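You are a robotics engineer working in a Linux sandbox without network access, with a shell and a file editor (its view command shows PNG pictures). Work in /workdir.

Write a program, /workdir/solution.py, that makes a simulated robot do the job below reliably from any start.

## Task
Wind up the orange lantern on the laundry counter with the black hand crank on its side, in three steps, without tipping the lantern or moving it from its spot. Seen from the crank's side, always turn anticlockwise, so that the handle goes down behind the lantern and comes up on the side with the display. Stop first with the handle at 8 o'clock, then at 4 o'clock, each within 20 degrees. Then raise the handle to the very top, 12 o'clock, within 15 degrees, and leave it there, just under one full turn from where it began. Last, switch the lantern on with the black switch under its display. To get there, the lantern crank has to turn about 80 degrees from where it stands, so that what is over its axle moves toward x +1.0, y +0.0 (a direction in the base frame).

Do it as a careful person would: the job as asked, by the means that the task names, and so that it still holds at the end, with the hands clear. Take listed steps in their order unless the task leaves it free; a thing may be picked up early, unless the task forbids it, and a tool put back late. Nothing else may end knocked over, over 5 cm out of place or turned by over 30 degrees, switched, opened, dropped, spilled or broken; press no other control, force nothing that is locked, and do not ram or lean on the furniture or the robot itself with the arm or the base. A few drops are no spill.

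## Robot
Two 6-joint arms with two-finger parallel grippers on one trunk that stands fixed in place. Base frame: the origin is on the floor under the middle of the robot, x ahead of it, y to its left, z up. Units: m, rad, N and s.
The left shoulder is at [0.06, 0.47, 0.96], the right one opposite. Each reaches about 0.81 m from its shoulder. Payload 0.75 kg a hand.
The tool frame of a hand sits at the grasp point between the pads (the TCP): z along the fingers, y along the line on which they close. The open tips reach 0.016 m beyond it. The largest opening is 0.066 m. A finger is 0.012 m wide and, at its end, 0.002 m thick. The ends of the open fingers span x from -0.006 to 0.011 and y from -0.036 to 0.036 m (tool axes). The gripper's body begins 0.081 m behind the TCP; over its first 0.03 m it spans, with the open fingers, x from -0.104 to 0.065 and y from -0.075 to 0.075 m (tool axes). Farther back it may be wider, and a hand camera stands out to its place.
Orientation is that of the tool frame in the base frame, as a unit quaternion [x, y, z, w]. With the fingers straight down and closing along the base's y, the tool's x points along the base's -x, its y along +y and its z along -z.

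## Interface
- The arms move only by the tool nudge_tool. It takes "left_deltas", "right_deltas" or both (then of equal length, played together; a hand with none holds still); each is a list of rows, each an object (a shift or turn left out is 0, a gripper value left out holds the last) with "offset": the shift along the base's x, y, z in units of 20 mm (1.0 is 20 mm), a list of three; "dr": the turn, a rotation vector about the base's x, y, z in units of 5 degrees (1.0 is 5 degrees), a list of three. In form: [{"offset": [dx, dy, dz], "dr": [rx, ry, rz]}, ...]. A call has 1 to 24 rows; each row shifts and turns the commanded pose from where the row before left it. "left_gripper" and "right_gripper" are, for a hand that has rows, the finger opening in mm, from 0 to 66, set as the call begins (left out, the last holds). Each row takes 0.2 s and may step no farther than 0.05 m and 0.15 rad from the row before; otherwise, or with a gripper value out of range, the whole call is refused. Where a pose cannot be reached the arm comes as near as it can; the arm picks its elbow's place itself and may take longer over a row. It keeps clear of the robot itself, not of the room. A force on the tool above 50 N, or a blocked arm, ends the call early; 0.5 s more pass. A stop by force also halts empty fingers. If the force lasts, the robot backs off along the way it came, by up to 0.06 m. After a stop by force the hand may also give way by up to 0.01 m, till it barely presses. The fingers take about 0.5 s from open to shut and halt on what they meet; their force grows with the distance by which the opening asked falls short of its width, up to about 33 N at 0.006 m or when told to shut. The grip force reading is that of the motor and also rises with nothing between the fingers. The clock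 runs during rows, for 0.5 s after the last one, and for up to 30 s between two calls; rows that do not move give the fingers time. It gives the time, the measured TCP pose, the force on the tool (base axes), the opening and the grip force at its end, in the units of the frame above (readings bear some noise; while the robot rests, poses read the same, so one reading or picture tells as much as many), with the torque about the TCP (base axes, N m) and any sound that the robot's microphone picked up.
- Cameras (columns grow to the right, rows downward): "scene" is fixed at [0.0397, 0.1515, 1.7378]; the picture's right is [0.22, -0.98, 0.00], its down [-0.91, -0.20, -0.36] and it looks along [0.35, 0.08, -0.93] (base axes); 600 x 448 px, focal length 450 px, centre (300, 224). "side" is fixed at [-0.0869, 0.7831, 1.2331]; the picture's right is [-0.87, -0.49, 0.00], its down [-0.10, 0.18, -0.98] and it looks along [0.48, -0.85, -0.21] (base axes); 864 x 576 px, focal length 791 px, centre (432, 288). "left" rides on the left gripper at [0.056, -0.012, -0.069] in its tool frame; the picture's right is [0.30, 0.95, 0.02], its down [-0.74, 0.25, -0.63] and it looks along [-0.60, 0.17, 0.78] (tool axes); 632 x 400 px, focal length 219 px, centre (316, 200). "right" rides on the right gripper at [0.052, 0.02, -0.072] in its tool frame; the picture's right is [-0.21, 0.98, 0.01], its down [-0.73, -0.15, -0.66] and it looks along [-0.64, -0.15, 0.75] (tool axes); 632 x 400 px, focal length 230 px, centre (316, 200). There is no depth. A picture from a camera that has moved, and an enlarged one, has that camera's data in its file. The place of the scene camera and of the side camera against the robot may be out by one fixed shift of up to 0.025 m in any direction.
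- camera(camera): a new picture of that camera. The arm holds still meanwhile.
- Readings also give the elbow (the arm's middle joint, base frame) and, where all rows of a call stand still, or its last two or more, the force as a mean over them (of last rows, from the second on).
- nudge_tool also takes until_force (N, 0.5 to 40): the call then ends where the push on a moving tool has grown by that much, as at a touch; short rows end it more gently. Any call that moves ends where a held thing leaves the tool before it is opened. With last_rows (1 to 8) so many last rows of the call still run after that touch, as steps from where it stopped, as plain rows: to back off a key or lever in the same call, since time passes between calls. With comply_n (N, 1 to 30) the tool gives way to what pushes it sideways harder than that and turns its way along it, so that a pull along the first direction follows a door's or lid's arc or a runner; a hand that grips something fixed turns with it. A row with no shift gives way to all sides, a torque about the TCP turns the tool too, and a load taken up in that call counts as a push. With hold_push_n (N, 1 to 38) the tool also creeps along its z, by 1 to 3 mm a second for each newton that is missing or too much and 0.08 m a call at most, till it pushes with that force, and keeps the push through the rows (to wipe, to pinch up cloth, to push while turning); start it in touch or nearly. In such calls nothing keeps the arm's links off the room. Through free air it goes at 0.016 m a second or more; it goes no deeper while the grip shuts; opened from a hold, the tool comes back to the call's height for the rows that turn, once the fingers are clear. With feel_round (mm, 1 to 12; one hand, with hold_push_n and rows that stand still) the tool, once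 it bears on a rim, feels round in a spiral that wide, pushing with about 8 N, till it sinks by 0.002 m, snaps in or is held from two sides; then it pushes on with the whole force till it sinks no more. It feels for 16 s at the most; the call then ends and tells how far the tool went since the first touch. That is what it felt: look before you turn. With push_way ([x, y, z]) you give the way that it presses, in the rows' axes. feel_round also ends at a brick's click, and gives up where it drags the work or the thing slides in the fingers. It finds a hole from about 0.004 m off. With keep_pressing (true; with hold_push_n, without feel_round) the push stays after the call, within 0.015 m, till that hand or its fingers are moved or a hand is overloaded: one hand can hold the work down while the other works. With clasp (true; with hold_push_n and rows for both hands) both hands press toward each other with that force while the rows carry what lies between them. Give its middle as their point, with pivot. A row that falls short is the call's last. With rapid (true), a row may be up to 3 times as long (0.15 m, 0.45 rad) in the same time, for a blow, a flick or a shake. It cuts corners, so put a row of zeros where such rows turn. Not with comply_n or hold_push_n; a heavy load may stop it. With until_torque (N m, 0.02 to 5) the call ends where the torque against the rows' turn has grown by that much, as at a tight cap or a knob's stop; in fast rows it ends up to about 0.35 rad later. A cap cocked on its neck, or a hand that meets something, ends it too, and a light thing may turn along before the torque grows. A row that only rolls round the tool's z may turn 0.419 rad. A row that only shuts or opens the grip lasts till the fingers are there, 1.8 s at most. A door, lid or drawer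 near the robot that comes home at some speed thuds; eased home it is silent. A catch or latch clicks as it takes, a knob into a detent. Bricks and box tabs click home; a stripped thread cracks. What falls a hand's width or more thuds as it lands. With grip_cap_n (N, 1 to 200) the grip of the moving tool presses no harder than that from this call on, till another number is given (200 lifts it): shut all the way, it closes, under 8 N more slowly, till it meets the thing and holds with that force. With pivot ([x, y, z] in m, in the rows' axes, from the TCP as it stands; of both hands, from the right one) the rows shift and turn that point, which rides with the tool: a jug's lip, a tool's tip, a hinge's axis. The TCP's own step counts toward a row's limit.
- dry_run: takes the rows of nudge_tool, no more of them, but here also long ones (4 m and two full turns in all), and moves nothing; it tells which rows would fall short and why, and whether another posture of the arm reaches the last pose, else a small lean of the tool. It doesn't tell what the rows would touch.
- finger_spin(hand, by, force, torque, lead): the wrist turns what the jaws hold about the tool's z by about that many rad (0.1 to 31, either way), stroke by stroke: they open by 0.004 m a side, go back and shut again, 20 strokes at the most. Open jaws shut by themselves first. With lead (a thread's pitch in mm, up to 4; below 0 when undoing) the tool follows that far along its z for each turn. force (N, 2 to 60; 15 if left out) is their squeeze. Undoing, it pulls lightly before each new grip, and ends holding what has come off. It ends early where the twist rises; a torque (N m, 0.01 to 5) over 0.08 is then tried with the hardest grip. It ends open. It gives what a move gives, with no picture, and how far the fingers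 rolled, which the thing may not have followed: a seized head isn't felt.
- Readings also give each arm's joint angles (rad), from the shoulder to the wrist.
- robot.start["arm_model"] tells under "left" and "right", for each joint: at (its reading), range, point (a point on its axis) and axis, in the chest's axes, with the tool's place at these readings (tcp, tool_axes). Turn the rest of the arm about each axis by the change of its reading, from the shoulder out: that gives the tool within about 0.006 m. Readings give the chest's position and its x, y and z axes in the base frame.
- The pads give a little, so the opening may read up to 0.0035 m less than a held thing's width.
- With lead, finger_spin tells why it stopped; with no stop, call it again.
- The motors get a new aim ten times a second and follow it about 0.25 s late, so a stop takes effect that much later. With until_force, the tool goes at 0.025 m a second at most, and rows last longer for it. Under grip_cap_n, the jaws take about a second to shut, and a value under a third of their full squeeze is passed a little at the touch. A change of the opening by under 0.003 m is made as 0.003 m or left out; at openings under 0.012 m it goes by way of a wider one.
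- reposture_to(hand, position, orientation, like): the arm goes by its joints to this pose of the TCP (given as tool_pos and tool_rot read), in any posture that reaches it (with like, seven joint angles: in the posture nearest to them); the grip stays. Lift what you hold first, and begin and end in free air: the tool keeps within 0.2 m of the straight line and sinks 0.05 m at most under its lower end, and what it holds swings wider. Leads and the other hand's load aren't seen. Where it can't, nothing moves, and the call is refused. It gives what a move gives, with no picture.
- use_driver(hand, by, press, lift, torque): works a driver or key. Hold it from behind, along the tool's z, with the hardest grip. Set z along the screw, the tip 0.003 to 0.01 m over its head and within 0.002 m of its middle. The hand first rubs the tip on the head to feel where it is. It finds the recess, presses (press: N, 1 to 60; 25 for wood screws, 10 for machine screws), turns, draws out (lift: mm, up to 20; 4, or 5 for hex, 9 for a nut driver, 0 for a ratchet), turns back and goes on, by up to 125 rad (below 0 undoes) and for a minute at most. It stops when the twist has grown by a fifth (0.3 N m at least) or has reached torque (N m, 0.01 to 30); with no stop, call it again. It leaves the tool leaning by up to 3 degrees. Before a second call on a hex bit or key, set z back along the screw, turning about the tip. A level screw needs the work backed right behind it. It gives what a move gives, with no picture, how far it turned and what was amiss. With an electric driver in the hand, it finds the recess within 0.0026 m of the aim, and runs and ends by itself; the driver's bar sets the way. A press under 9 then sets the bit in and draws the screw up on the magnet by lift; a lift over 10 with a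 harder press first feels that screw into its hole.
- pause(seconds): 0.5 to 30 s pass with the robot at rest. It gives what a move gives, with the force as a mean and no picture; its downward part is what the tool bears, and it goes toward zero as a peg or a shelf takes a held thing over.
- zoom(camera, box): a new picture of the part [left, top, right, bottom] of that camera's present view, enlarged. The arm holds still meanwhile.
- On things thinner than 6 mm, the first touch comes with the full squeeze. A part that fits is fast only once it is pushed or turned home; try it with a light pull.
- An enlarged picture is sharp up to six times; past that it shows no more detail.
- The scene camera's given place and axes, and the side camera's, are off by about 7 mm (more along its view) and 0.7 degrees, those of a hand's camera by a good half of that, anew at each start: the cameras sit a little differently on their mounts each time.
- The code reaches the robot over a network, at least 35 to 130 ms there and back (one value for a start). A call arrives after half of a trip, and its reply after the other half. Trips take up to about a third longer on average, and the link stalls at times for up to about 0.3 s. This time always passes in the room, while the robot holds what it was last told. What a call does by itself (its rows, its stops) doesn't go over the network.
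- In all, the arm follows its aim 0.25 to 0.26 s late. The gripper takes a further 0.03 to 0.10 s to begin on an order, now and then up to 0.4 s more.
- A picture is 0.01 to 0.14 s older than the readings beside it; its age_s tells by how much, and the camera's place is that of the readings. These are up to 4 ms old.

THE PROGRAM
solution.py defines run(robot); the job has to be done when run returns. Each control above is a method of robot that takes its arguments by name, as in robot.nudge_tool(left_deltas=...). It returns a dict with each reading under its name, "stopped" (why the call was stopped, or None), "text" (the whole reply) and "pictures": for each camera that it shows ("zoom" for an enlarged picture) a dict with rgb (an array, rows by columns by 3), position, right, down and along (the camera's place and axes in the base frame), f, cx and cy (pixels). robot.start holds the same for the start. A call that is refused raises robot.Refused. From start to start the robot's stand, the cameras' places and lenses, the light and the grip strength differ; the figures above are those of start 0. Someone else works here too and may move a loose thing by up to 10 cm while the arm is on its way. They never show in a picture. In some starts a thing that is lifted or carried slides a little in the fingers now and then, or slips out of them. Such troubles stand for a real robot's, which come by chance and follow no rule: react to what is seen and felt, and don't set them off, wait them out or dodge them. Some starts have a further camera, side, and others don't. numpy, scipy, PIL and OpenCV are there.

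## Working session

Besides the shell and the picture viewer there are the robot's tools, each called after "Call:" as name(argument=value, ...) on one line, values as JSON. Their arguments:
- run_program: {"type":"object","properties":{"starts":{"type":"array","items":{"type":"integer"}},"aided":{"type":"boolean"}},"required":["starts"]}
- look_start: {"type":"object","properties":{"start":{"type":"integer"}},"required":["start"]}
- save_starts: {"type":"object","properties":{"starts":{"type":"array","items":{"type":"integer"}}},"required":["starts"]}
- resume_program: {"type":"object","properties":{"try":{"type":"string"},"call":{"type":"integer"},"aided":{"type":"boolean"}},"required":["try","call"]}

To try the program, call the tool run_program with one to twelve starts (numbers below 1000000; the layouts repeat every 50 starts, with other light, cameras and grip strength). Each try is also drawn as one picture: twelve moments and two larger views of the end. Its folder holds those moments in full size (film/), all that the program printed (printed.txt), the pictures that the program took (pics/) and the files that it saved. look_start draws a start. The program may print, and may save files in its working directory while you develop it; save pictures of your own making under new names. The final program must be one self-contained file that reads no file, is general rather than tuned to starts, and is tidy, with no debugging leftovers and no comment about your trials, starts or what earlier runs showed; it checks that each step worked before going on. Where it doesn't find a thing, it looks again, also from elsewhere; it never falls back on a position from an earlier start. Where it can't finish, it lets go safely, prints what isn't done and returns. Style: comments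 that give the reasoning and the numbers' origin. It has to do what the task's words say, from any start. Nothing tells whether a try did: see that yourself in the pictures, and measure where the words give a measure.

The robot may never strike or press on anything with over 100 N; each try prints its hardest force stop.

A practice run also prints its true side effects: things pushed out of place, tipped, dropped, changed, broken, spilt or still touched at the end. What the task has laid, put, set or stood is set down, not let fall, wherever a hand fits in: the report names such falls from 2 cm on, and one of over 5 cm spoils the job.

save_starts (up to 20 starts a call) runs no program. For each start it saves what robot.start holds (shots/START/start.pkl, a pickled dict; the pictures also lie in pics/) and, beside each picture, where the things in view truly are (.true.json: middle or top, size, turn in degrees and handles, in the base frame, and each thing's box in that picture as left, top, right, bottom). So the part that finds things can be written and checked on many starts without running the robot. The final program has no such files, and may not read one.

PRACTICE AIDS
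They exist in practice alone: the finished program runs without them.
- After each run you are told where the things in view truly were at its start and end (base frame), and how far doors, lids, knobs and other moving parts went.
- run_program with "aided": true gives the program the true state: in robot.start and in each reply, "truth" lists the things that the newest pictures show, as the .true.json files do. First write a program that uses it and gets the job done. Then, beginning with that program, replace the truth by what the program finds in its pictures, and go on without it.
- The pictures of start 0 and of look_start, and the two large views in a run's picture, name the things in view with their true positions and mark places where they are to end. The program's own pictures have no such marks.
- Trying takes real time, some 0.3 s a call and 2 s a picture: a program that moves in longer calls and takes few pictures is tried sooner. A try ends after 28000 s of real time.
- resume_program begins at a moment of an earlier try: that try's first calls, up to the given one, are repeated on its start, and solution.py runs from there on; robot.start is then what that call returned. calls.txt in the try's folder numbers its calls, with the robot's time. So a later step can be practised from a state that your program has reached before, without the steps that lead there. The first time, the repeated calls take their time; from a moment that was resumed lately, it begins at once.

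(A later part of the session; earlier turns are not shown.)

```bash
cd /workdir && cat src/f_plan.py
```

```text
# ---------------------------------------------------------------- planning

WIDE, AROUND_HANDLE = 0.066, 0.040  # finger openings
FINGERTIP = np.array([0.003, 0, 0.0155])
PADS = np.array([0.002, 0, -0.003])  # where the handle's axis is to cross the fingers


@lru_cache
def hand_balls(opening):
    """Balls (x, y, z, radius) that fill a hand, in its tool's axes, as measured on the gripper."""
    balls = [[0.056, y, -0.077, 0.016] for y in (-0.014, 0.014)]  # camera
    balls += [[0, 0, z, 0.036] for z in (-0.11, -0.14, -0.17, -0.2)]  # motor and wrist
    for side in (-1, 1):
        for t in (0, 0.12, 0.25, 0.4, 0.6, 0.8, 1):  # finger
            balls += [[x, side * (opening / 2 + y), 0.0155 - 0.069 * t, 0]
                      for x in (-0.0025 - 0.024 * t, 0.0083 + 0.022 * t) for y in (0.006 * t, 0.001 + 0.028 * t)]
        balls += [[x, side * y, z, 0.011] for x in (-0.012, 0.012) for y in (0.025, 0.045, 0.066) for z in (-0.076, -0.09)]  # rail
        balls += [[x, side * 0.008, z, 0.019] for x, z in ((-0.098, -0.102), (-0.08, -0.114))]  # bracket
    return np.array(balls)


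def pointing(azimuth, dip):
    """The tool's axes with its fingers toward an azimuth, dipped below level, its camera underneath."""
    return rot(azimuth * UP) @ rot((np.pi / 2 + dip) * EY)


class Stroke:
    """One grip on the handle, and the angle (span) through which it turns the crank. The fingers slant
    from the handle's axis; they come from above at roll 0, and from the display's side at 90 degrees."""

    def __init__(self, slant, roll, span=0.0):
        self.slant, self.roll, self.span = slant, roll, span

    def pose(self, lantern, turn=0.0):
        # The handle doesn't spin on its lever, so the hand rolls with it, and a little ahead: the pads'
        # friction then gives about half of the crank's torque, where it would otherwise add as much.
        R = rot((1.05 * turn + min(turn, 4 * DEG) - self.roll) * EY) @ pointing(-np.pi / 2, self.slant)
        # 11 mm in from the handle's end, which keeps the fingertips 6 mm off the lever.
        handle = AXLE_HEIGHT * UP + rot((lantern.crank + turn) * EY) @ [0, 0.076, CRANK_RADIUS]
        return lantern.pose @ Pose(handle - R @ PADS, R)


def press_pose(lantern, swing, dip, bank, gap):
    """The end of the shut fingers a gap before the top edge of the switched-off rocker, where it takes
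    the least force. The end is 11 mm high, so it meets the rocker even if it is 5 mm too high or too low."""
    R = pointing(swing, dip) @ rot(bank * UP)
    edge = ROCKER_PIVOT + rot(-ROCKER_THROW * EY) @ [-0.0045, 0, 0.0133]
    return lantern.pose @ Pose(edge - gap * EX - R @ [0, 0, 0.0155], R)


class Planner:
    """Chooses poses and ways that the arms reach and that keep them clear of everything."""

    def __init__(self, belief, corner):
        self.belief, self.corner = belief, corner

    def leeway(self, arm, pose):
        """How far inside the arm's range a pose is, in m (0.1 m for a radian); below 0 outside it."""
        angles, chain = arm.angles_to_read(pose), arm.chain
        joints = min((angles - chain.limits[:, 0]).min() - 0.08, (chain.limits[:, 1] - angles).min() - 0.08, angles[4] - 0.2)
        return min(0.1 * joints, chain.spare_reach(pose @ arm.mount(arm.error).inv()) - 0.004)

    def clearance(self, arm, pose, opening, touching=()):
        """The room to spare round a hand and its arm, in m, but for the parts that it is to touch."""
        lantern, balls = self.belief.lantern, hand_balls(opening)
        centres, radii = pose(balls[:, :3]), balls[:, 3]
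        # Past the counter's edges a hand may dip a little lower than its top.
        x, y, _ = self.corner.inv()(centres).T
        free = centres[:, 2] - lantern.pose.p[2] + np.clip(np.maximum(-x, y) - 0.01, 0, 0.02)
        for solid, place in lantern.parts():
            if solid not in touching:
                free = np.minimum(free, solid.distance(place.inv()(centres)))
        for other in self.belief.arms.values():
            if other is not arm:
                theirs = hand_balls(other.opening)
                free = np.minimum(free, (cdist(centres, other.pose()(theirs[:, :3])) - theirs[:, 3]).min(1) - 0.014)
                # The robot itself keeps a hand away from where the other wrist is aimed, lower while that one presses.
                free = np.minimum(free, cdist(centres, other.aim(np.outer([-0.14, -0.18, -0.22], UP))).min(1) - 0.06)
        # An error of a few degrees moves a part the more, the farther it is from the fingertips.
        return (free - radii - 0.002 - 0.06 * np.linalg.norm(balls[:, :3], axis=1)).min()

    def elbow_room(self, arm, pose):
        """How far an arm is from the space past the counter's left end, where a drying rack stands. Its top
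        bar, 0.41 m above the counter, begins 0.07 m before the corner and 0.265 m to its left; below,
        it slopes away. The arm is filled with balls 0.06 m wide, two abreast at the elbow's housing."""
        frames = arm.chain.frames(arm.chain.angles(pose))
        upper = frames[1](block((-0.06, 0), (-0.03, 0.03), (0.3,)))
        fore = frames[2](np.vstack([block((0,), (-0.015, 0.015), (0.05, 0.25)), block((0,), (0,), (0.1, 0.15, 0.2))]))
        x, y, z = self.corner.inv()(np.vstack([upper, fore, pose(block((-0.08, 0.05), (-0.05, 0.05), (-0.09,))), pose.p])).T
        gaps = np.array([-0.07 - x, 0.93 * (0.265 - y) + 0.38 * (0.41 - z)])
        return (np.linalg.norm(np.maximum(gaps, 0), axis=0) + np.minimum(gaps.max(0), 0)).min() - 0.045

    def ease(self, arm, poses, opening, touching=()):
        """The least room of any kind over some poses; more than 12 mm is no better. The rack's place is
        known only half as well as the others, so its room counts half."""
        least = min([0.012] + [self.leeway(arm, pose) for pose in poses])
        for pose in poses:
            if least > -0.004:
                least = min(least, self.clearance(arm, pose, opening, touching), self.elbow_room(arm, pose) / 2)
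        return least

    def smooth(self, arm, poses):
        """A jump of the angles is a joint's end, or the wrist whipping through its straight posture."""
        return abs(np.diff([arm.angles_to_read(pose) for pose in poses], axis=0)).max() < 0.45

    def route(self, arm, goal):
        """Poses from where the hand is to a goal in free air, or None: straight if that keeps 0.02 m
        of room, else by the joints in a bow. Near an end that has less room, it only has to gain room."""
        def room(pose):
            return np.array([self.clearance(arm, pose, arm.opening), self.elbow_room(arm, pose), 3 * self.leeway(arm, pose)])

        def lack(poses, wanted=(0.02, 0.02, 0), gain=0.15):
            wants = [np.min([wanted] + [has + gain * np.linalg.norm(pose.p - p) for p, has in ends], axis=0) for pose in poses]
            return np.maximum(np.subtract(wants, [room(pose) for pose in poses]), 0).ravel()

        def bowed(shape):
            bow = (1 - t) * chain.angles(start) + t * chain.angles(goal) + np.sin(np.pi * t) * shape[:6]
            bow[:, :3] += np.sin(2 * np.pi * t) * shape[6:]
            return [chain.tool(angles) for angles in bow]

        def clear(poses):
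            between = [one.toward(other, share) for one, other in zip(poses, poses[1:]) for share in np.arange(0, 1, 0.125)]
            return lack(between, (0.004, 0, 0), 0).max() < 0.004

        chain, start = arm.chain, arm.pose()
        ends = [(pose.p, room(pose) - 0.002) for pose in (start, goal)]
        turn = abs(chain.angles(goal) - chain.angles(start)).max()
        if turn > 4.7:  # no room to unwind the wrist on the way
            return None
        t = np.sin(np.linspace(0, np.pi / 2, 5 + int(8 * turn)))[:, None] ** 2  # short steps at the ends, where it is tight
        straight = [start.toward(goal, share) for share in t[:, 0]]
        if self.smooth(arm, straight) and lack(straight).max() < 0.002 and clear(straight):
            return straight[1:]
        # The search begins with no bow, then with the shoulder or the elbow raised.
        best = np.inf, None
        for joints in ((0, 0, 0), (0, -0.5, 0), (-0.2, 0, -0.5)):
            shape = np.r_[joints, np.zeros(6)] + 0.01
            found = least_squares(lambda shape: np.r_[lack(bowed(shape)), 0.004 * shape], shape, max_nfev=15, x_scale=0.2)
            worst = found.fun[:-len(shape)].max()
            if worst < best[0] and clear(bowed(found.x)):
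                best = worst, bowed(found.x)[1:]
            if best[0] < 0.004:
                break
        return best[1]

    def swivel(self, arm, goal):
        """Poses that roll the open fingers round the handle to a new grip, or None. On the way the fingers may
        slant more or less, whichever gives the most room."""
        start, grip = arm.pose(), Pose(PADS)
        if np.linalg.norm(start(PADS) - goal(PADS)) > 0.025:
            return None
        shares = np.linspace(0, 1, 3 + int(start.gap(goal)[1] / 0.1))
        ways = [[(start @ grip).toward(goal @ grip, t) @ Pose(R=rot(bow * np.sin(np.pi * t) * EY)) @ grip.inv() for t in shares]
                for bow in np.array([0, -8, 8, -16, 16, -24, 24]) * DEG]
        eases = [self.ease(arm, way[1:-1], AROUND_HANDLE, (LEVER,)) if self.smooth(arm, way) else -1 for way in ways]
        return ways[np.argmax(np.round(eases, 3))][1:] if max(eases) > -0.004 else None

    def way_out(self, arm, pose):
        """A shift of 0.05 m, in the tool's axes, that takes a hand from a pose at the lantern into free air."""
        def merit(shift):
            poses = [pose @ Pose(share * shift) for share in (0.2, 0.5, 1)]
            room = sum(min(0.025, self.clearance(arm, each, arm.opening)) for each in poses)
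            return room + 10 * min(0, self.leeway(arm, poses[-1]), self.elbow_room(arm, poses[-1]) / 2 - 0.005)
        return max((rot(angle * DEG * EY) @ (-0.05 * UP) for angle in (0, -20, 20, -40, 40, -60, 60)), key=merit)

    def bearing(self, arm):
        x, y, _ = self.belief.lantern.pose.p - arm.chain.shoulder
        return np.arctan2(y, x)

    def viewpoints(self, arm):
        """Poses that show the whole lantern between and past the open fingers, the best first."""
        lantern, lens = self.belief.lantern, self.belief.brackets[arm.hand].p
        found = []
        for swing, dip in product((0, -20, 20, -40, 40), (58, 68, 48)):
            R = pointing(self.bearing(arm) + swing * DEG, dip * DEG)
            pose = Pose(lantern.pose(0.14 * UP) - R @ (lens + 0.26 * unit(FINGERTIP - lens)), R)
            sees_crank = -R[:, 2] @ lantern.pose.R[:, 1] if arm.hand == "left" else 0
            if self.leeway(arm, pose) > 0 and min(self.clearance(arm, pose, WIDE), self.elbow_room(arm, pose) / 3) > 0.01:
                found.append((sees_crank - abs(swing) / 200 - abs(dip - 58) / 50, pose))
        return [pose for _, pose in sorted(found, key=lambda entry: -entry[0])]

    def on_cap(self, arm, dip):
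        """The open fingers laid astride the cap, which is 6 mm lower there, their tips 8 mm past its middle."""
        R = pointing(self.bearing(arm), dip)
        return Pose(self.belief.lantern.pose((LANTERN_HEIGHT - 0.006) * UP) - R @ [0.010, 0, 0.0075], R)

    def holding_dip(self, arm):
        """At about 18 degrees the pads' edges bear on the cap; steeper fingers stand on their slippery tips.
        The elbow has to stay bent: in a stretched arm the joints' friction alone reads as 35 N."""
        def merit(dip):
            pose = self.on_cap(arm, dip)
            return min(0.05, arm.chain.spare_reach(pose)) + 10 * min(0, self.leeway(arm, pose)) - 0.01 * abs(dip - 18 * DEG)
        return max(np.arange(14, 35) * DEG, key=merit)

    def stroke(self, arm, goal):
        """The next stroke toward a crank angle. Where the arm can't roll through the whole step,
        the step is shared out evenly over as few grips as will do."""
        lantern, left = self.belief.lantern, goal - self.belief.lantern.crank
        # The wrist should stay near where it is, and near a grip from above, which the circle's bottom needs.
        near = [arm.angles_to_read(pose) for pose in (arm.pose(), Stroke(45 * DEG, 20 * DEG).pose(lantern))]
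        best = -np.inf, None
        for slant, roll in product(np.arange(26, 79, 4) * DEG, np.arange(-50, 121, 4) * DEG):
            stroke = Stroke(slant, roll)
            angles, ease = arm.angles_to_read(stroke.pose(lantern)), np.inf
            cost = 0.006 * abs(slant - 45 * DEG) + 0.0015 * abs(angles - near).max(1).sum()
            for turn in np.linspace(0, left, int(left / (4 * DEG)) + 2):
                pose = stroke.pose(lantern, turn)
                before, angles = angles, arm.angles_to_read(pose)
                ease = min(ease, self.ease(arm, [pose], AROUND_HANDLE, CRANK))
                if ease < -0.003 or abs(angles - before).max() > 0.45:
                    break
                # Twice the span is worth 10 mm of room, but never the last of it.
                span = left / np.ceil(left / (turn + 1e-6))
                merit = 0.01 * np.log(span) + 0.7 * ease + 4 * min(ease, 0) - cost
                if turn > 0 and merit > best[0]:
                    best = merit, Stroke(slant, roll, span)
                    best[1].ease = ease
        if not best[1]:
            raise Trouble("no grip on the handle is within reach")
        return best[1]

    def press(self, arm):
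        """The swing, dip and bank of the hand for the switch: as square on to it as there is room for."""
        def merit(angles):
            poses = [press_pose(self.belief.lantern, *angles, gap) for gap in (0.02, 0.05)]
            near = press_pose(self.belief.lantern, *angles, -0.012)
            ease = min(self.ease(arm, poses, 0), self.ease(arm, [near], 0, (ROCKER, BODY)))
            return ease + 4 * min(ease, 0) - np.square(angles) @ [0.012, 0.012, 0.008]
        return max(product(np.arange(-60, 61, 10) * DEG, np.arange(15, 46, 5) * DEG, np.arange(-45, 46, 15) * DEG), key=merit)
```

```bash
cd /workdir && cat src/b_shapes.py src/e_belief.py src/z_dev.py mk.sh ed.py t.sh k5.py
```

```text
# ---------------------------------------------------------------- shapes

BLACK, ORANGE, PALE, ANY, HAND = range(5)


class Solid:
    """A convex part of one colour."""

    def __init__(self, colour, *points):
        hull = ConvexHull(np.vstack(points))
        self.colour, self.points = colour, hull.points[hull.vertices]
        planes = np.unique(hull.equations.round(6), axis=0)
        self.normals, self.offsets = planes[:, :3], planes[:, 3]

    def distance(self, points):
        """A lower bound on each point's distance from the part, below 0 inside it."""
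        return (points @ self.normals.T + self.offsets).max(-1)

    def entry(self, origin, rays):
        """How far along each ray the part begins, inf where the ray misses it."""
        slope = rays @ self.normals.T + 1e-12
        t = -(self.normals @ origin + self.offsets) / slope
        near, far = np.where(slope < 0, t, 0).max(1), np.where(slope > 0, t, np.inf).min(1)
        return np.where(near < far, near, np.inf)


def block(xs, ys, zs):
    return np.array([[x, y, z] for x in xs for y in ys for z in zs])


def rings(radius, heights, count=32):
    t = np.arange(count) * 2 * np.pi / count
    return np.vstack([np.c_[radius * np.cos(t), radius * np.sin(t), np.full(count, z)] for z in heights])


def roller(radius, ys):
    return rings(radius, ys, 16)[:, [0, 2, 1]]


def rounded_square(half, corner, heights):
    centres = block((corner - half, half - corner), (corner - half, half - corner), (0,))
    return np.vstack([rings(corner, heights, 16) + centre for centre in centres])


# The lantern's own axes: origin under the middle of its foot, x to its back, y out along the
# crank's axle, z up. The sizes are measured on the lantern. The crank's angle counts from
# 12 o'clock, anticlockwise as seen from the crank's side, which is a positive turn about y.
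AXLE_HEIGHT, CRANK_RADIUS, HANDLE_RADIUS, LANTERN_HEIGHT = 0.080, 0.045, 0.009, 0.222
ROCKER_PIVOT, ROCKER_THROW = np.array([-0.048, 0, 0.045]), 10 * DEG
FOOT = Solid(BLACK, rings(0.0547, (0,)), rings(0.056, (0.0013, 0.0114)), rings(0.0525, (0.0149,)))
BODY = Solid(ORANGE, rounded_square(0.045, 0.0225, (0.0149, 0.1275)), rounded_square(0.042, 0.0195, (0.1306,)))
GLOBE = Solid(PALE, rings(0.040, (0.1306, 0.200)))
CAP = Solid(ORANGE, rings(0.050, (0.200, 0.208)), rings(0.0205, (LANTERN_HEIGHT,)))
DISPLAY = Solid(PALE, block((-0.0455, -0.045), (-0.025, 0.025), (0.079, 0.101)))
LEVER = Solid(BLACK, block((-0.0074, 0.0074), (0.0475, 0.055), (-0.0074, 0.054)))
HANDLE = Solid(BLACK, np.vstack([roller(HANDLE_RADIUS, (0.055, 0.086)), roller(0.0077, (0.087,))]) + CRANK_RADIUS * UP)
CRANK = LEVER, HANDLE
ROCKER = Solid(BLACK, block((-0.0045, 0.0045), (-0.0087, 0.0087), (-0.0133, 0.0133)))

# One finger in the tool's axes, with y counted outward from its pad, measured on the gripper.
WEDGE = Solid(BLACK, block((-0.0025, 0.0083), (0, 0.0008), (0.0155,)),
              block((-0.026, 0.022), (0.0063, 0.031), (-0.0535,)))
KNUCKLE = Solid(HAND, roller(0.0135, (0.004, 0.031)) + [0.018, 0, -0.045],
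                block((-0.026, 0.023), (0.005, 0.032), (-0.068, -0.054)))


class Lantern:
    """Where the lantern stands, and the angles of its crank and its rocker switch."""

    def __init__(self, pose, crank, rocker=-ROCKER_THROW):
        self.pose, self.crank, self.rocker = pose, crank, rocker

    def changed(self, step):
        """Shifted by step[:3], turned at axle height by step[3:6], its crank by step[6]."""
        R = rot(step[3:6]) @ self.pose.R
        p = self.pose(AXLE_HEIGHT * UP) + step[:3] - AXLE_HEIGHT * R[:, 2]
        return type(self)(Pose(p, R), self.crank + step[6], self.rocker)

    def parts(self):
        crank = self.pose @ Pose(AXLE_HEIGHT * UP, rot(self.crank * EY))
        rocker = self.pose @ Pose(ROCKER_PIVOT, rot(self.rocker * EY))
        housing = [(solid, self.pose) for solid in (FOOT, BODY, GLOBE, CAP, DISPLAY)]
        return housing + [(LEVER, crank), (HANDLE, crank), (ROCKER, rocker)]


class LanternCap(Lantern):
    """The lantern's cap alone, which looks the same whichever way the lantern faces."""

    def parts(self):
        return [(CAP, self.pose)]


class Fingers:
    """A hand's two fingers, at a tool pose and an opening."""

    def __init__(self, pose, opening):
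        self.pose, self.opening = pose, opening

    def changed(self, step):
        return Fingers(self.pose.shifted(step), self.opening)

    def parts(self):
        sides = [self.pose @ Pose(side * self.opening / 2 * EY, np.diag([1, side, 1])) for side in (-1, 1)]
        return [(solid, side) for side in sides for solid in (WEDGE, KNUCKLE)]


# ---------------------------------------------------------------- knowing where things are

class Belief:
    """A Kalman filter over the lantern's place and the errors of the arms and the fixed cameras.
    The readings put a hand up to 25 mm wrong, by an amount that changes as the wrist turns;
    a few pictures of the lantern from different postures bring that down to a millimetre or two."""

    PLAY = variances([0.0015] * 3, [0.6 * DEG] * 3)
    UNSEEN = variances(0.04, 0.04, 0.02, 0.1 * DEG, 0.1 * DEG, 15 * DEG, 15 * DEG)

    def __init__(self, robot, arms):
        self.robot, self.arms, self.lantern = robot, arms, None
        # The sizes of these errors are those that the robot's description gives.
        arm = block_diag(variances(np.array([1.5, 1.5, 2, 2.5, 2.5, 2.5]) * DEG, [0.004] * 3, [DEG] * 3), self.PLAY)
        self.doubt = block_diag(self.UNSEEN, arm, arm)
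        self.slots = {"left": slice(7, 25), "right": slice(25, 43)}
        self.brackets, self.lens_shifts, self.finger_quality = {}, {}, {}
        for hand, arm in arms.items():
            picture = robot.start["pictures"][hand]
            self.brackets[hand] = arm.reading.inv() @ View(picture).pose
            self.lens_shifts[hand], self.finger_quality[hand] = np.zeros(3), 0.3
            self.place_lens(arm, picture)

    def place_lens(self, arm, picture):
        """A hand's camera sits some millimetres off its given place; its open fingers show how."""
        fit = Fit(View(picture), Fingers(arm.reading, arm.opening), variances([0.004] * 3), spreads=(14, 10, 8, 6, 4, 3, 2, 1.5))
        if fit.quality > self.finger_quality[arm.hand]:
            self.lens_shifts[arm.hand], self.finger_quality[arm.hand] = -arm.reading.R.T @ fit.step, fit.quality

    def loosen(self, shift=0.0, yaw=0.0, crank=0.0):
        """Allows for the lantern and its crank having moved by about that much."""
        self.doubt[:7, :7] += variances(shift, shift, 0, 0, 0, yaw, crank)

    def survey(self, camera):
        """Looks for the lantern anywhere in reach with a fixed camera."""
        picture = self.robot.camera(camera=camera)["pictures"][camera]
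        view = View(picture)
        # Where the search begins: at a worktop's usual height, the crank 80 degrees before 8 o'clock.
        old = self.lantern or Lantern(Pose([0, 0, 0.88]), STOPS[0] - 80 * DEG)
        guess = LanternCap(Pose([0.45, 0, old.pose.p[2]]), old.crank, old.rocker)
        anywhere = self.UNSEEN + variances(1, 1, 0, 0, 0, 10, 0)
        places = [np.r_[x, y, np.zeros(5)] for x in np.arange(-0.2, 0.31, 0.1) for y in np.arange(-0.4, 0.51, 0.1)]
        for rough in match(view, guess, anywhere, places, reach=0.06, keep=6)[:3]:
            middle = rough.thing.pose(LANTERN_HEIGHT / 2 * UP)
            half = view.size / view.size[1] * min(0.17 * view.f / np.linalg.norm(middle - view.pose.p), view.size[1] / 2)
            centre = np.clip(view.project(middle), half, view.size - half)
            box = [int(edge) for edge in np.r_[centre - half, centre + half]]
            close = View(self.robot.zoom(camera=camera, box=box)["pictures"]["zoom"])
            turns = [np.r_[np.zeros(5), yaw, 0] for yaw in np.arange(-180, 180, 12) * DEG]
            fit = match(close, Lantern(rough.thing.pose, old.crank, old.rocker), anywhere, turns, reach=0.03, keep=6)[0]
            if fit.quality > 0.35 and len(fit.weight) > 150:
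                self.lantern = fit.thing
                # A fixed camera's own place is out by up to 25 mm.
                self.doubt[:7], self.doubt[:, :7] = 0, 0
                self.doubt[:7, :7] = fit.covariance + variances([0.018] * 3, 0, 0, 3 * DEG, 5 * DEG)
                return fit
        return None

    def look(self, arm, crank=False):
        """Finds the lantern with a hand's camera, near where it is believed to be. None if it is not."""
        picture = self.robot.camera(camera=arm.hand)["pictures"][arm.hand]
        slot, bracket = self.slots[arm.hand], self.brackets[arm.hand]
        view = View(picture)
        arm.reading = view.pose @ bracket.inv()
        if arm.opening > 0.06:
            self.place_lens(arm, picture)
        # Half of the play is taken to be new since the last picture.
        play = slice(slot.stop - 6, slot.stop)
        arm.error[12:] *= 0.5
        self.doubt[play] *= 0.5
        self.doubt[:, play] *= 0.5
        self.doubt[play, play] += 0.75 * self.PLAY
        tool = arm.pose()
        view.pose = tool @ bracket.shifted(self.lens_shifts[arm.hand])

        # An error of the arm shows as the opposite move of the lantern.
        axle = self.lantern.pose(AXLE_HEIGHT * UP)
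        effect = np.eye(7, len(self.doubt))
        for column, change in enumerate(1e-5 * np.eye(18), slot.start):
            move = arm.pose(change) @ tool.inv()
            effect[:6, column] = -np.r_[move(axle) - axle, rotvec(move.R)] / 1e-5
        doubt = effect @ self.doubt @ effect.T

        sight = unit(axle - view.pose.p)
        ways = np.r_[sight, np.zeros(4)], np.r_[np.zeros(3), sight, 0], np.eye(7)[5], np.eye(7)[6]
        steps = [way * np.sqrt(way @ doubt @ way) for way in ways]
        trials = [k * steps[0] + other for k in (-2, -1, 0, 1, 2) for other in [0] + [s * step for step in steps[1:] for s in (-1.3, 1.3)]]
        reach = 0.015 + 2.5 * np.sqrt(np.diag(doubt)[:3].max())
        covers = [part for each in self.arms.values() for part in Fingers(each.pose(), each.opening).parts()]
        fit = match(view, self.lantern, doubt, trials, covers, reach)[0]
        if crank and fit.quality:
            fit = with_best_crank(view, self.lantern, doubt, covers, fit.step)
        if fit.quality < 0.4 or len(fit.weight) < 60 or fit.step[:6] @ np.linalg.solve(doubt[:6, :6], fit.step[:6]) > 30:
            return None
        gain = self.doubt @ effect.T @ np.linalg.inv(doubt)
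        change = gain @ fit.step
        self.doubt -= gain @ (doubt - fit.covariance) @ gain.T
        self.lantern = self.lantern.changed(change[:7])
        for hand, each in self.arms.items():
            each.error += change[self.slots[hand]]
        return fit


# ---- development wrapper
import pickle,traceback,time
np.set_printoptions(precision=1,suppress=True,linewidth=200)
_run=run;LOG=[];TR={};LINES=[];STAT=dict(tilt=0,back=0,top=0,shift=0,yaw=0)
def say(*a): LINES.append(' '.join(map(str,a)))
def tr():
    L=TR.get('wind-up lantern')
    if not L: return ''
    L0=TR.setdefault('first',L);d=(np.subtract(L['centre'],L0['centre'])*1000).round().astype(int);c=TR.get('lantern crank',{}).get('now',0)
    STAT.update(tilt=max(STAT['tilt'],L['tilt']),top=max(STAT['top'],c),shift=max(STAT['shift'],int(np.hypot(*d[:2]))),yaw=max(STAT['yaw'],abs(L['yaw']-L0['yaw'])));STAT['back']=round(max(STAT['back'],STAT['top']-c),1)
    return '|| crank %s sw %s d%s yaw %+.0f tilt %s'%(c,TR.get('lantern switch',{}).get('now'),d[:2],L['yaw']-L0['yaw'],L['tilt'])
class Spy:
    def __init__(s,r):
        s._r=r;s.start=r.start;s.Refused=r.Refused
        for t in r.start.get('truth',[]): TR[t['name']]=t
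    def __getattr__(s,n):
        f=getattr(s._r,n)
        def g(**k):
            o=f(**k)
            for t in o.get('truth',[]): TR[t['name']]=t
            x={k:v for k,v in o.items() if k not in s.start and 'allow' not in k and 'mean' not in k and k not in('stops so far','taken') and 'times;' not in k and 'still pressing' not in k}
            if x or o['stopped']: say('NOTE',o['stopped'],x)
            STAT['t']=o.get('time_s',STAT.get('t'));return o
        return g
_send=Arm.send
def send(s,aims,**k):
    r=_send(s,aims,**k);o=s.reply;g=getattr(s,'goal',None);e=''
    if g is not None: e='err %s %s'%((s.pose().p-g.p)*1000,rotvec(s.pose().R@g.R.T)/DEG)
    say('%5.1f'%o['time_s'],s.hand[0],len(aims),k or '',e,'F',np.round(o[s.hand+'_contact_force']).astype(int),'w',o[s.hand+'_opening'],tr())
    LOG.append(dict(hand=s.hand,kw=k,cmd=(s.aim.p,s.aim.R),way=s.way.copy(),lag=s.lag.copy(),o={k:v for k,v in o.items() if k!='pictures'}));return r
Arm.send=send
_follow=Arm.follow
def follow(s,path,*a,**k): s.goal=path[-1];return _follow(s,path,*a,**k)
Arm.follow=follow
_match=match
def match(view,guess,doubt,trials,covers=(),*a,**k):
    r=_match(view,guess,doubt,trials,covers,*a,**k);f=r[0];n=sum('pic' in e for e in LOG)
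    LOG.append(dict(pic=view.picture,cam=(view.pose.p,view.pose.R),guess=(guess.pose.p,guess.pose.R,guess.crank,guess.rocker),doubt=doubt,trials=trials,covers=[(s is WEDGE,p.p,p.R) for s,p in covers],truth=dict(TR),px=f.outline.pixels,w=f.weight,step=f.step))
    say('   pic',n,'q%.2f n%d'%(f.quality,len(f.weight)),f.step[:3]*1000,f.step[3:]/DEG,'crank %.1f'%(f.thing.crank/DEG),'sup %.2f %d'%f.support(LEVER,HANDLE),'chi %.0f'%(f.step[:6]@np.linalg.solve(doubt[:6,:6],f.step[:6])),tr());return r
_wbc=with_best_crank
def with_best_crank(*a):
    f=_wbc(*a);say('#   sweep q%.2f'%f.quality,'crank %.1f'%(f.thing.crank/DEG),'sup %.2f %d'%f.support(LEVER,HANDLE),tr());return f
def run(robot):
    try: _run(Spy(robot))
    except Exception: print(traceback.format_exc()[-700:])
    print(STAT,tr(),[l[:90] for l in LINES if l.startswith(('NOTE','# LOOK')) and 'click' not in l][:4],[l[2:32] for l in LINES if l.startswith('# pressed')]);open('trace.txt','w').write('\n'.join(LINES)+'\n');pickle.dump(LOG,open('log.pkl','wb'))
#!/bin/sh
cat src/[a-y]_*.py $1 src/z_dev.py > solution.py; python -c "import solution"
def sub(f,a,b):
    f='src/'+f;s=open(f).read(); assert s.count(a)==1,(f,a,s.count(a)); open(f,'w').write(s.replace(a,b))
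def between(f,a,b,new):
    f='src/'+f;s=open(f).read();i=s.index(a);j=s.index(b,i) if b else len(s);open(f,'w').write(s[:i]+new+s[j:])
#!/bin/sh
# compact stroke trace
python - "$@" <<'P'
import sys,re,glob
L=open(glob.glob(f'runs/{sys.argv[1]}/trace.txt')[0]).read().split('\n')
for i,l in enumerate(L):
    if l.startswith(('STROKE','NOTE','#')): print(l[:200])
    elif 'aimed' in l:
        p=L[i-1];print(re.sub(' +',' ',l.replace('aimed ','').replace('turned','t').replace('rolled','ro').replace('push','P')+' '+p[p.find(' w 0'):].replace('sw -10.0 ','').replace('crank','c')))
P
from p1 import *
import re
d=sys.argv[1];log=pickle.load(open('runs/'+d+'/log.pkl','rb'));r=Fake(int(re.search(r'start(\d+)',d)[1])%50%30);A=Arm(r,'left');np.set_printoptions(precision=2)
for e in log:
    if e.get('hand')=='left' and float(sys.argv[2])<e['o']['time_s']<float(sys.argv[3]):
        o=e['o'];print(o['time_s'],np.array(o['left_joint angles'])[[0,1,3,4,5,6]],A.chain.angles(toolpose(o,'left'))[1:],A.chain.angles(Pose(*e['cmd']))[1:],(1000*e['lag'][e['way'],range(6)]).round().astype(int))
```

```bash
cd /workdir && cat src/c_vision.py; ./t.sh 031_start9 | cut -c1-220 | tail -70
```

```text
# ---------------------------------------------------------------- seeing

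def ramp(x, zero, one):
    return np.clip((x - zero) / (one - zero), 0, 1)


class View:
    """A picture with its camera, prepared for asking where the edges of a thing may lie."""

    def __init__(self, picture, scale=1.0):
        axes = np.column_stack([picture[key] for key in ("right", "down", "along")])
        self.picture, self.pose = picture, Pose(picture["position"], Rotation.from_matrix(axes).as_matrix())
        self.f = picture["f"] * scale
        self.centre = np.array([picture["cx"], picture["cy"]]) * scale - 0.5
        rgb = cv2.resize(np.asarray(picture["rgb"], np.float32), None, fx=scale, fy=scale, interpolation=cv2.INTER_AREA)
        # Exposure differs between cameras, so brightness counts against the picture's light parts.
        rgb = cv2.GaussianBlur(rgb, (0, 0), 0.8) / np.float32(max(np.percentile(rgb.max(2), 90), 1))
        self.rgb, self.size = rgb, np.array(rgb.shape[1::-1])
        red, green, blue = np.moveaxis(rgb + 0.02, 2, 0)
        value, warmth = rgb.max(2), 1 - blue / red
        # Glare turns the orange into a pale yellow, so the brighter it is the less tint it needs.
        orange = ramp(warmth + 0.25 * ramp(value, 0.6, 1), 0.3, 0.5) * ramp(green / red, 1.05, 0.95) * ramp(value, 0.08, 0.2)
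        black = ramp(value, 0.65, 0.35) * (1 - ramp(warmth, 0.45, 0.7) * ramp(value, 0.15, 0.35))
        pale = ramp(abs(warmth), 0.6, 0.4) * ramp(value, 0.15, 0.35)
        self.colours = np.dstack([black, orange, pale, np.ones_like(value)])
        # Orange on wood differs more in tint than in brightness, so tint counts threefold.
        light, total = rgb.mean(2), red + green + blue + 0.15
        level = cv2.dilate(light, np.ones((7, 7))) + 0.08
        layers = np.dstack([light, 3 * (red - green) / total, 3 * (green - blue) / total])
        gx, gy = (cv2.Sobel(layers, -1, *order, scale=1 / 8) for order in ((1, 0), (0, 1)))
        gx[..., 0] /= level
        gy[..., 0] /= level
        self.tensor = np.dstack([(gx * gx).sum(2), (gx * gy).sum(2), (gy * gy).sum(2)])

    def project(self, points):
        local = self.pose.inv()(points)
        return self.centre + self.f * local[..., :2] / np.maximum(local[..., 2:], 1e-3)

    def rays(self, pixels):
        flat = (pixels - self.centre) / self.f
        return np.c_[flat, np.ones(len(flat))] @ self.pose.R.T

    def evidence(self, pixels, normals, inside, outside):
        """For a grid of pixels: how like an edge with that normal and those two colours it looks
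        there (0 to 1), and the bare contrast across it."""
        def sample(image, at):
            return cv2.remap(image, at.astype(np.float32), None, cv2.INTER_LINEAR, borderMode=cv2.BORDER_CONSTANT)

        def colour(step, kind):
            return np.take_along_axis(sample(self.colours, pixels + step * normals), np.reshape(kind, (-1, 1, 1)), 2)[..., 0]

        xx, xy, yy = np.moveaxis(sample(self.tensor, pixels), 2, 0)
        nx, ny = normals[..., 0], normals[..., 1]
        across = np.maximum(xx * nx * nx + 2 * xy * nx * ny + yy * ny * ny, 1e-12)
        edge = across / (across + 0.03 ** 2) * np.exp(-np.maximum(xx + yy - across, 0) / across / 0.2)
        return edge * colour(-2, inside) * colour(2, outside), np.sqrt(across)


def counter_corner(view, spot):
    """The pose of the counter's front left corner, near a spot on it. Its two edges are the
    lines, square to each other, across which the wood's warm tint drops the most."""
    xs, ys = np.arange(-0.24, 0.36, 0.002), np.arange(0.24, -0.36, -0.002)
    grid = np.dstack([*np.meshgrid(xs, ys), np.zeros((len(ys), len(xs)))])
    red, blue = view.rgb[..., 0], view.rgb[..., 2]
    warmth, found = (red - blue) / (red + 0.4), []
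    for heading in np.arange(-12, 12.1, 0.5) * DEG:
        room = Pose(spot, rot(heading * UP))
        plan = cv2.remap(warmth, view.project(room(grid)).astype(np.float32), None, cv2.INTER_LINEAR, borderMode=cv2.BORDER_REPLICATE)
        front, left = (np.gradient(strip[80:, :90].mean(0)) for strip in (plan, plan.T))
        found.append((front.max() + left.max(), room @ Pose([xs[front.argmax()], ys[left.argmax()], 0])))
    return max(found, key=lambda entry: entry[0])[1]


def first_hit(view, parts, pixels):
    """The index of the part that is seen at each pixel, len(parts) where there is none."""
    rays = view.rays(pixels)
    depths = [solid.entry(pose.inv()(view.pose.p), rays @ pose.R) for solid, pose in parts]
    return np.argmin(depths + [np.full(len(rays), 1e9)], axis=0)


class Outline:
    """Points along the colour borders that a thing should show in a view."""

    def __init__(self, view, thing, covers=(), spacing=3.0):
        parts = thing.parts()
        owner, points, normals = [np.zeros(0, int)], [np.zeros((0, 3))], [np.zeros((0, 2))]
        for index, (solid, pose) in enumerate(parts):
            corners = pose(solid.points)
            corners = corners[view.pose.inv()(corners)[:, 2] > 0.01]
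            if solid.colour == HAND or len(corners) < 3:
                continue
            flat = view.project(corners)
            hull = cv2.convexHull(flat.astype(np.float32), returnPoints=False)[:, 0]
            after = np.roll(hull, -1)
            sides = flat[after] - flat[hull]
            lengths = np.linalg.norm(sides, axis=1)
            marks = np.interp(np.arange(0, lengths.sum() - 1e-6, spacing), np.r_[0, lengths.cumsum()], np.arange(len(hull) + 1))
            side, share = marks.astype(int), marks[:, None] % 1
            owner.append(np.full(len(side), index))
            points.append(corners[hull[side]] * (1 - share) + corners[after[side]] * share)
            normals.append(sides[side, ::-1] * [1, -1] / lengths[side, None])
        owner, points, normals = map(np.concatenate, (owner, points, normals))
        pixels = view.project(points)
        keep = np.all((pixels > 3) & (pixels < view.size - 4), axis=1)
        owner, points, normals, pixels = owner[keep], points[keep], normals[keep], pixels[keep]
        seen = parts + list(covers)
        colours = np.array([solid.colour for solid, _ in parts] + [HAND] * len(covers) + [ANY])
        outside = colours[first_hit(view, seen, pixels + 2.5 * normals)]
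        keep = (first_hit(view, seen, pixels - 0.7 * normals) == owner) & (outside != colours[owner]) & (outside != HAND)
        self.owner, self.normals, self.pixels = owner[keep], normals[keep], pixels[keep]
        self.inside, self.outside = colours[self.owner], outside[keep]
        self.view, self.parts, self.points = view, parts, points[keep]

    def on(self, *solids):
        return np.array([solid in solids for solid, _ in self.parts])[self.owner]

    def slopes(self, thing, count):
        """How far each point moves along its normal, in pixels, with each of the thing's freedoms."""
        columns = []
        for step in 1e-5 * np.eye(count):
            moves = [new @ old.inv() for (_, new), (_, old) in zip(thing.changed(step).parts(), self.parts)]
            moved = np.array([move(self.points) for move in moves])[self.owner, np.arange(len(self.owner))]
            columns.append(((self.view.project(moved) - self.pixels) * self.normals).sum(1) / 1e-5)
        return np.column_stack(columns)

    def nearest_edges(self, spread):
        """For each point: the offset of the likeliest edge along its normal, and its weight."""
        offsets = np.arange(-np.ceil(2.5 * spread) - 1, np.ceil(2.5 * spread) + 2)
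        grid = self.pixels[:, None] + offsets[:, None] * self.normals[:, None]
        likeness, contrast = self.view.evidence(grid, self.normals[:, None], self.inside, self.outside)
        before, here, after = contrast[:, :-2], contrast[:, 1:-1], contrast[:, 2:]
        place = offsets[1:-1] + 0.5 * (after - before) / np.maximum(2 * here - before - after, 1e-6)
        weight = likeness[:, 1:-1] * (here >= before) * (here > after) * np.exp(-0.5 * (place / spread) ** 2)
        best = np.arange(len(weight)), weight.argmax(1)
        return place[best], weight[best]


class Fit:
    """A thing drawn onto the edges in a view by robust Gauss-Newton steps, from guess.changed(step).
    doubt is the covariance of the guess; spreads are the shrinking search widths, in pixels."""

    def __init__(self, view, guess, doubt, covers=(), step=None, spreads=(5, 4, 3, 3, 2, 2, 1.5, 1.2, 1.2)):
        step = np.zeros(len(doubt)) if step is None else step
        prior = np.linalg.inv(doubt)
        self.thing, self.step, self.score, self.quality = guess, step, -np.inf, 0.0
        for spread in spreads:
            self.outline = Outline(view, guess.changed(step), covers)
            self.weight = np.zeros(len(self.outline.owner))
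            if len(self.weight) < 20:
                return
            miss, self.weight = self.outline.nearest_edges(spread)
            slopes = self.outline.slopes(guess.changed(step), len(doubt))
            # Neighbouring points err alike, so each counts as if it were twice as unsure.
            pull = slopes.T * self.weight / (2 * spread) ** 2
            covariance = np.linalg.inv(pull @ slopes + prior)
            step = step + covariance @ (pull @ miss - prior @ step)
        self.thing, self.step, self.covariance = guess.changed(step), step, covariance
        self.quality = self.weight.mean()
        self.score = (self.weight - 0.15).sum() - step @ prior @ step

    def support(self, *solids):
        """The share of these parts' borders that the picture bears out, and their length in points."""
        weight = self.weight[self.outline.on(*solids)]
        return weight.sum() / max(len(weight), 1), len(weight)


class Matcher:
    """Slides whole outlines across a view, to find where a fit should begin."""

    def __init__(self, view, reach):
        self.view, self.reach, self.maps = view, int(reach), {}
        self.grid = np.dstack(np.meshgrid(*map(np.arange, view.size))).astype(np.float32)

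    def layer(self, inside, outside, sector):
        key = inside, outside, sector
        if key not in self.maps:
            normal = np.float32([np.cos(sector * np.pi / 8), np.sin(sector * np.pi / 8)])
            likeness = self.view.evidence(self.grid, normal, inside, outside)[0]
            self.maps[key] = np.pad(cv2.blur(cv2.dilate(likeness, np.ones((3, 3))), (3, 3)), self.reach)
        return self.maps[key]

    def best(self, outline):
        """The best score, and the shift in pixels that gives it."""
        width = 2 * self.reach + 1
        total = np.zeros((width, width), np.float32)
        sectors = np.round(np.arctan2(outline.normals[:, 1], outline.normals[:, 0]) * 8 / np.pi).astype(int) % 16
        for (u, v), *key in zip(outline.pixels.round().astype(int), outline.inside, outline.outside, sectors):
            total += self.layer(*key)[v:v + width, u:u + width]
        v, u = np.unravel_index(total.argmax(), total.shape)
        return total[v, u] - 0.15 * len(sectors), np.array([u, v]) - self.reach


def match(view, guess, doubt, trials, covers=(), reach=0.04, keep=4):
    """Fits of the lantern near a guess, the best first. Each trial is a step from the guess; its
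    outline is slid up to reach (m) across a small copy of the view, and the best few are fitted in full."""
    depth = max(view.pose.inv()(guess.pose(AXLE_HEIGHT * UP))[2], 0.1)
    small = View(view.picture, min(1.0, depth / view.f / 0.002))  # 2 mm a pixel: the handle is 9 wide
    small.pose = view.pose
    matcher, found = Matcher(small, reach * small.f / depth), []
    for trial in trials:
        score, shift = matcher.best(Outline(small, guess.changed(trial), covers, spacing=2))
        found.append((score, trial + np.r_[view.pose.R[:, :2] @ shift * depth / small.f, np.zeros(4)]))
    found.sort(key=lambda entry: -entry[0])
    fits = [Fit(view, guess, doubt, covers, step) for _, step in found[:keep]]
    return sorted(fits + [Fit(view, guess, doubt, covers)], key=lambda fit: -fit.score)


def with_best_crank(view, guess, doubt, covers, step):
    """A fit of the lantern whose housing is found at step, with the crank tried all round."""
    def score(trial):
        outline = Outline(view, guess.changed(trial), covers)
        return (outline.nearest_edges(4)[1] - 0.2)[outline.on(*CRANK)].sum()

    trials = sorted((np.r_[step[:6], turn] for turn in np.arange(-180, 180, 4) * DEG), key=score)[-2:]
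    return max((Fit(view, guess, doubt, covers, trial) for trial in trials + [step]), key=lambda fit: fit.score)
#   sweep q0.69 crank 40.0 sup 0.77 54 || crank 40.0 sw -10.0 d[0 0] yaw +0 tilt 0
# hold dip 22.0 0.10695569164247298
# held [-0.9, 0.3, 29.0] [1.1 0.4 1.1] || crank 40.0 sw -10.0 d[0 0] yaw +0 tilt 0
STROKE 38/118:40 e9 False
 8.0 t 8.5 ro 8.9 est 49.2 P [7. 0. 0.] felt [9. 0.1 0.4] r 46.0 a 74.6 w 0.0164 || c 48.1 d[ 0 -1] yaw -1 tilt 0
 16.5 t 12.7 ro 18.0 est 53.3 P [ 6.8 -0.1 -0.2] felt [ 8.9 0.5 -0.2] r 47.5 a 74.4 w 0.0155 || c 51.0 d[ 1 -1] yaw -1 tilt 0
 20.7 t 15.2 ro 26.9 est 55.9 P [ 8.3 -0.3 -0.1] felt [11.6 -2.1 -0.3] r 47.9 a 74.5 w 0.0149 || c 52.5 d[ 1 -1] yaw -1 tilt 0
 23.2 t 20.2 ro 35.4 est 60.9 P [10.5 0.7 0. ] felt [12.1 -3.9 2.3] r 47.9 a 74.7 w 0.0149 || c 57.8 d[ 1 -1] yaw -1 tilt 0
 28.2 t 28.0 ro 44.0 est 68.7 P [11.7 2.6 -1.1] felt [11.3 -4.8 4.3] r 47.6 a 75.1 w 0.0149 || c 65.8 d[ 0 -1] yaw -1 tilt 0
 36.0 t 36.6 ro 53.0 est 77.2 P [11.8 5. -3.3] felt [12.4 -1.8 -0.6] r 47.0 a 75.5 w 0.0149 || c 74.6 d[0 0] yaw -1 tilt 0
 40.1 t 42.2 ro 57.6 est 82.8 P [11.6 5.9 -3. ] felt [13.9 -4.3 2. ] r 47.2 a 75.3 w 0.0149 || c 80.0 d[0 0] yaw -1 tilt 0
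#   sweep q0.66 crank 81.3 sup 0.55 83 || crank 80.6 sw -10.0 d[0 0] yaw -1 tilt 0
STROKE 42/82:19 e11 True
 8.0 t 1.2 ro 8.8 est 82.5 P [7. 0. 0.] felt [10.5 -1.9 -0.2] r 46.0 a 76.1 w 0.0152 || c 80.6 d[0 0] yaw -1 tilt 0
 9.2 t 7.9 ro 18.2 est 89.3 P [9.7 1. 0.1] felt [12.3 -1.6 0.3] r 46.5 a 76.2 w 0.0152 || c 87.3 d[0 0] yaw -1 tilt 0
 15.9 t 13.4 ro 27.9 est 94.8 P [10.2 1.8 -0.1] felt [14.2 -2.8 1.9] r 46.8 a 76.4 w 0.0149 || c 91.9 d[0 0] yaw +0 tilt 0
 19.4 t 14.7 ro 27.9 est 96.0 P [11.2 3.2 -1. ] felt [11.3 -0.5 2.2] r 46.7 a 76.7 w 0.0146 || c 93.4 d[0 0] yaw +0 tilt 0
 19.4 t 22.2 ro 28.9 est 103.6 P [13.1 3.4 -2.1] felt [12.7 -1.7 0.6] r 46.0 a 78.4 w 0.0143 || c 99.8 d[-2 1] yaw +0 tilt 0
#   sweep q0.63 crank 103.2 sup 0.50 116 || crank 102.5 sw -10.0 d[-2  2] yaw +0 tilt 0
STROKE 34/78:17 e6 True
 8.0 t 0.7 ro 4.7 est 103.9 P [7. 0. 0.] felt [ 8.8 -0. 0. ] r 48.5 a 77.6 w 0.0149 || c 98.2 d[-2 2] yaw +1 tilt 0
 8.7 t 1.3 ro 9.3 est 104.6 P [ 9.9 0. -0. ] felt [10. -1.9 1.7] r 48.9 a 77.8 w 0.0146 || c 98.3 d[-3 2] yaw +1 tilt 0
 9.3 t 2.0 ro 13.6 est 105.2 P [12.9 1. -0.8] felt [12.3 -0.6 2.7] r 49.4 a 78.0 w 0.0143 || c 98.3 d[-3 2] yaw +1 tilt 0
 10.0 t 4.9 ro 18.1 est 108.1 P [15.8 1.3 -2.2] felt [14.6 0.5 0.6] r 49.5 a 78.1 w 0.0139 || c 100.9 d[-3 2] yaw +1 tilt 0
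 12.9 t 8.6 ro 21.8 est 111.8 P [17.9 1. -2.5] felt [15.4 1.3 0.8] r 49.3 a 78.0 w 0.0139 || c 104.6 d[-3 2] yaw +1 tilt 0
#   sweep q0.61 crank 105.2 sup 0.55 108 || crank 104.6 sw -10.0 d[-3  2] yaw +1 tilt 0
STROKE 38/74:15 e6 True
 8.0 t 0.3 ro 4.2 est 105.5 P [7. 0. 0.] felt [ 8.6 -0.2 -0.1] r 48.5 a 76.4 w 0.0146 || c 103.0 d[-2 1] yaw +1 tilt 0
 8.3 t 3.9 ro 8.5 est 109.1 P [10.1 0.1 0. ] felt [ 8.9 0.7 -0.1] r 48.2 a 76.5 w 0.0146 || c 106.3 d[-2 1] yaw +1 tilt 0
 11.9 t 7.3 ro 12.2 est 112.5 P [11.9 -0.2 0.1] felt [11. 0.5 1.3] r 48.0 a 76.9 w 0.0146 || c 110.1 d[-2 1] yaw +1 tilt 0
 14.8 t 11.0 ro 15.3 est 116.2 P [13.7 -0.5 -0.6] felt [11.6 0.7 0.8] r 48.1 a 76.5 w 0.0146 || c 113.4 d[-2 1] yaw +1 tilt 0
 14.8 t 11.4 ro 14.7 est 116.7 P [15.2 -0.9 -1. ] felt [14.4 0.9 1.6] r 48.4 a 76.8 w 0.0146 || c 113.8 d[-3 1] yaw +1 tilt 0
 14.8 t 12.3 ro 14.0 est 117.6 P [16.5 -1.3 -1.8] felt [15.2 -0.5 -1. ] r 48.5 a 77.2 w 0.0143 || c 114.6 d[-3 2] yaw +1 tilt 0
#   sweep q0.59 crank 115.1 sup 0.46 106 || crank 114.5 sw -10.0 d[-3  2] yaw +1 tilt 0
# stop 115.06349329252343 || crank 114.5 sw -10.0 d[-3  2] yaw +1 tilt 0
STROKE 42/42:42 e0 False
# TROUBLE the left arm was held up on its way
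# TROUBLE the left arm was held up on its way
# TROUBLE the left arm was held up on its way
```

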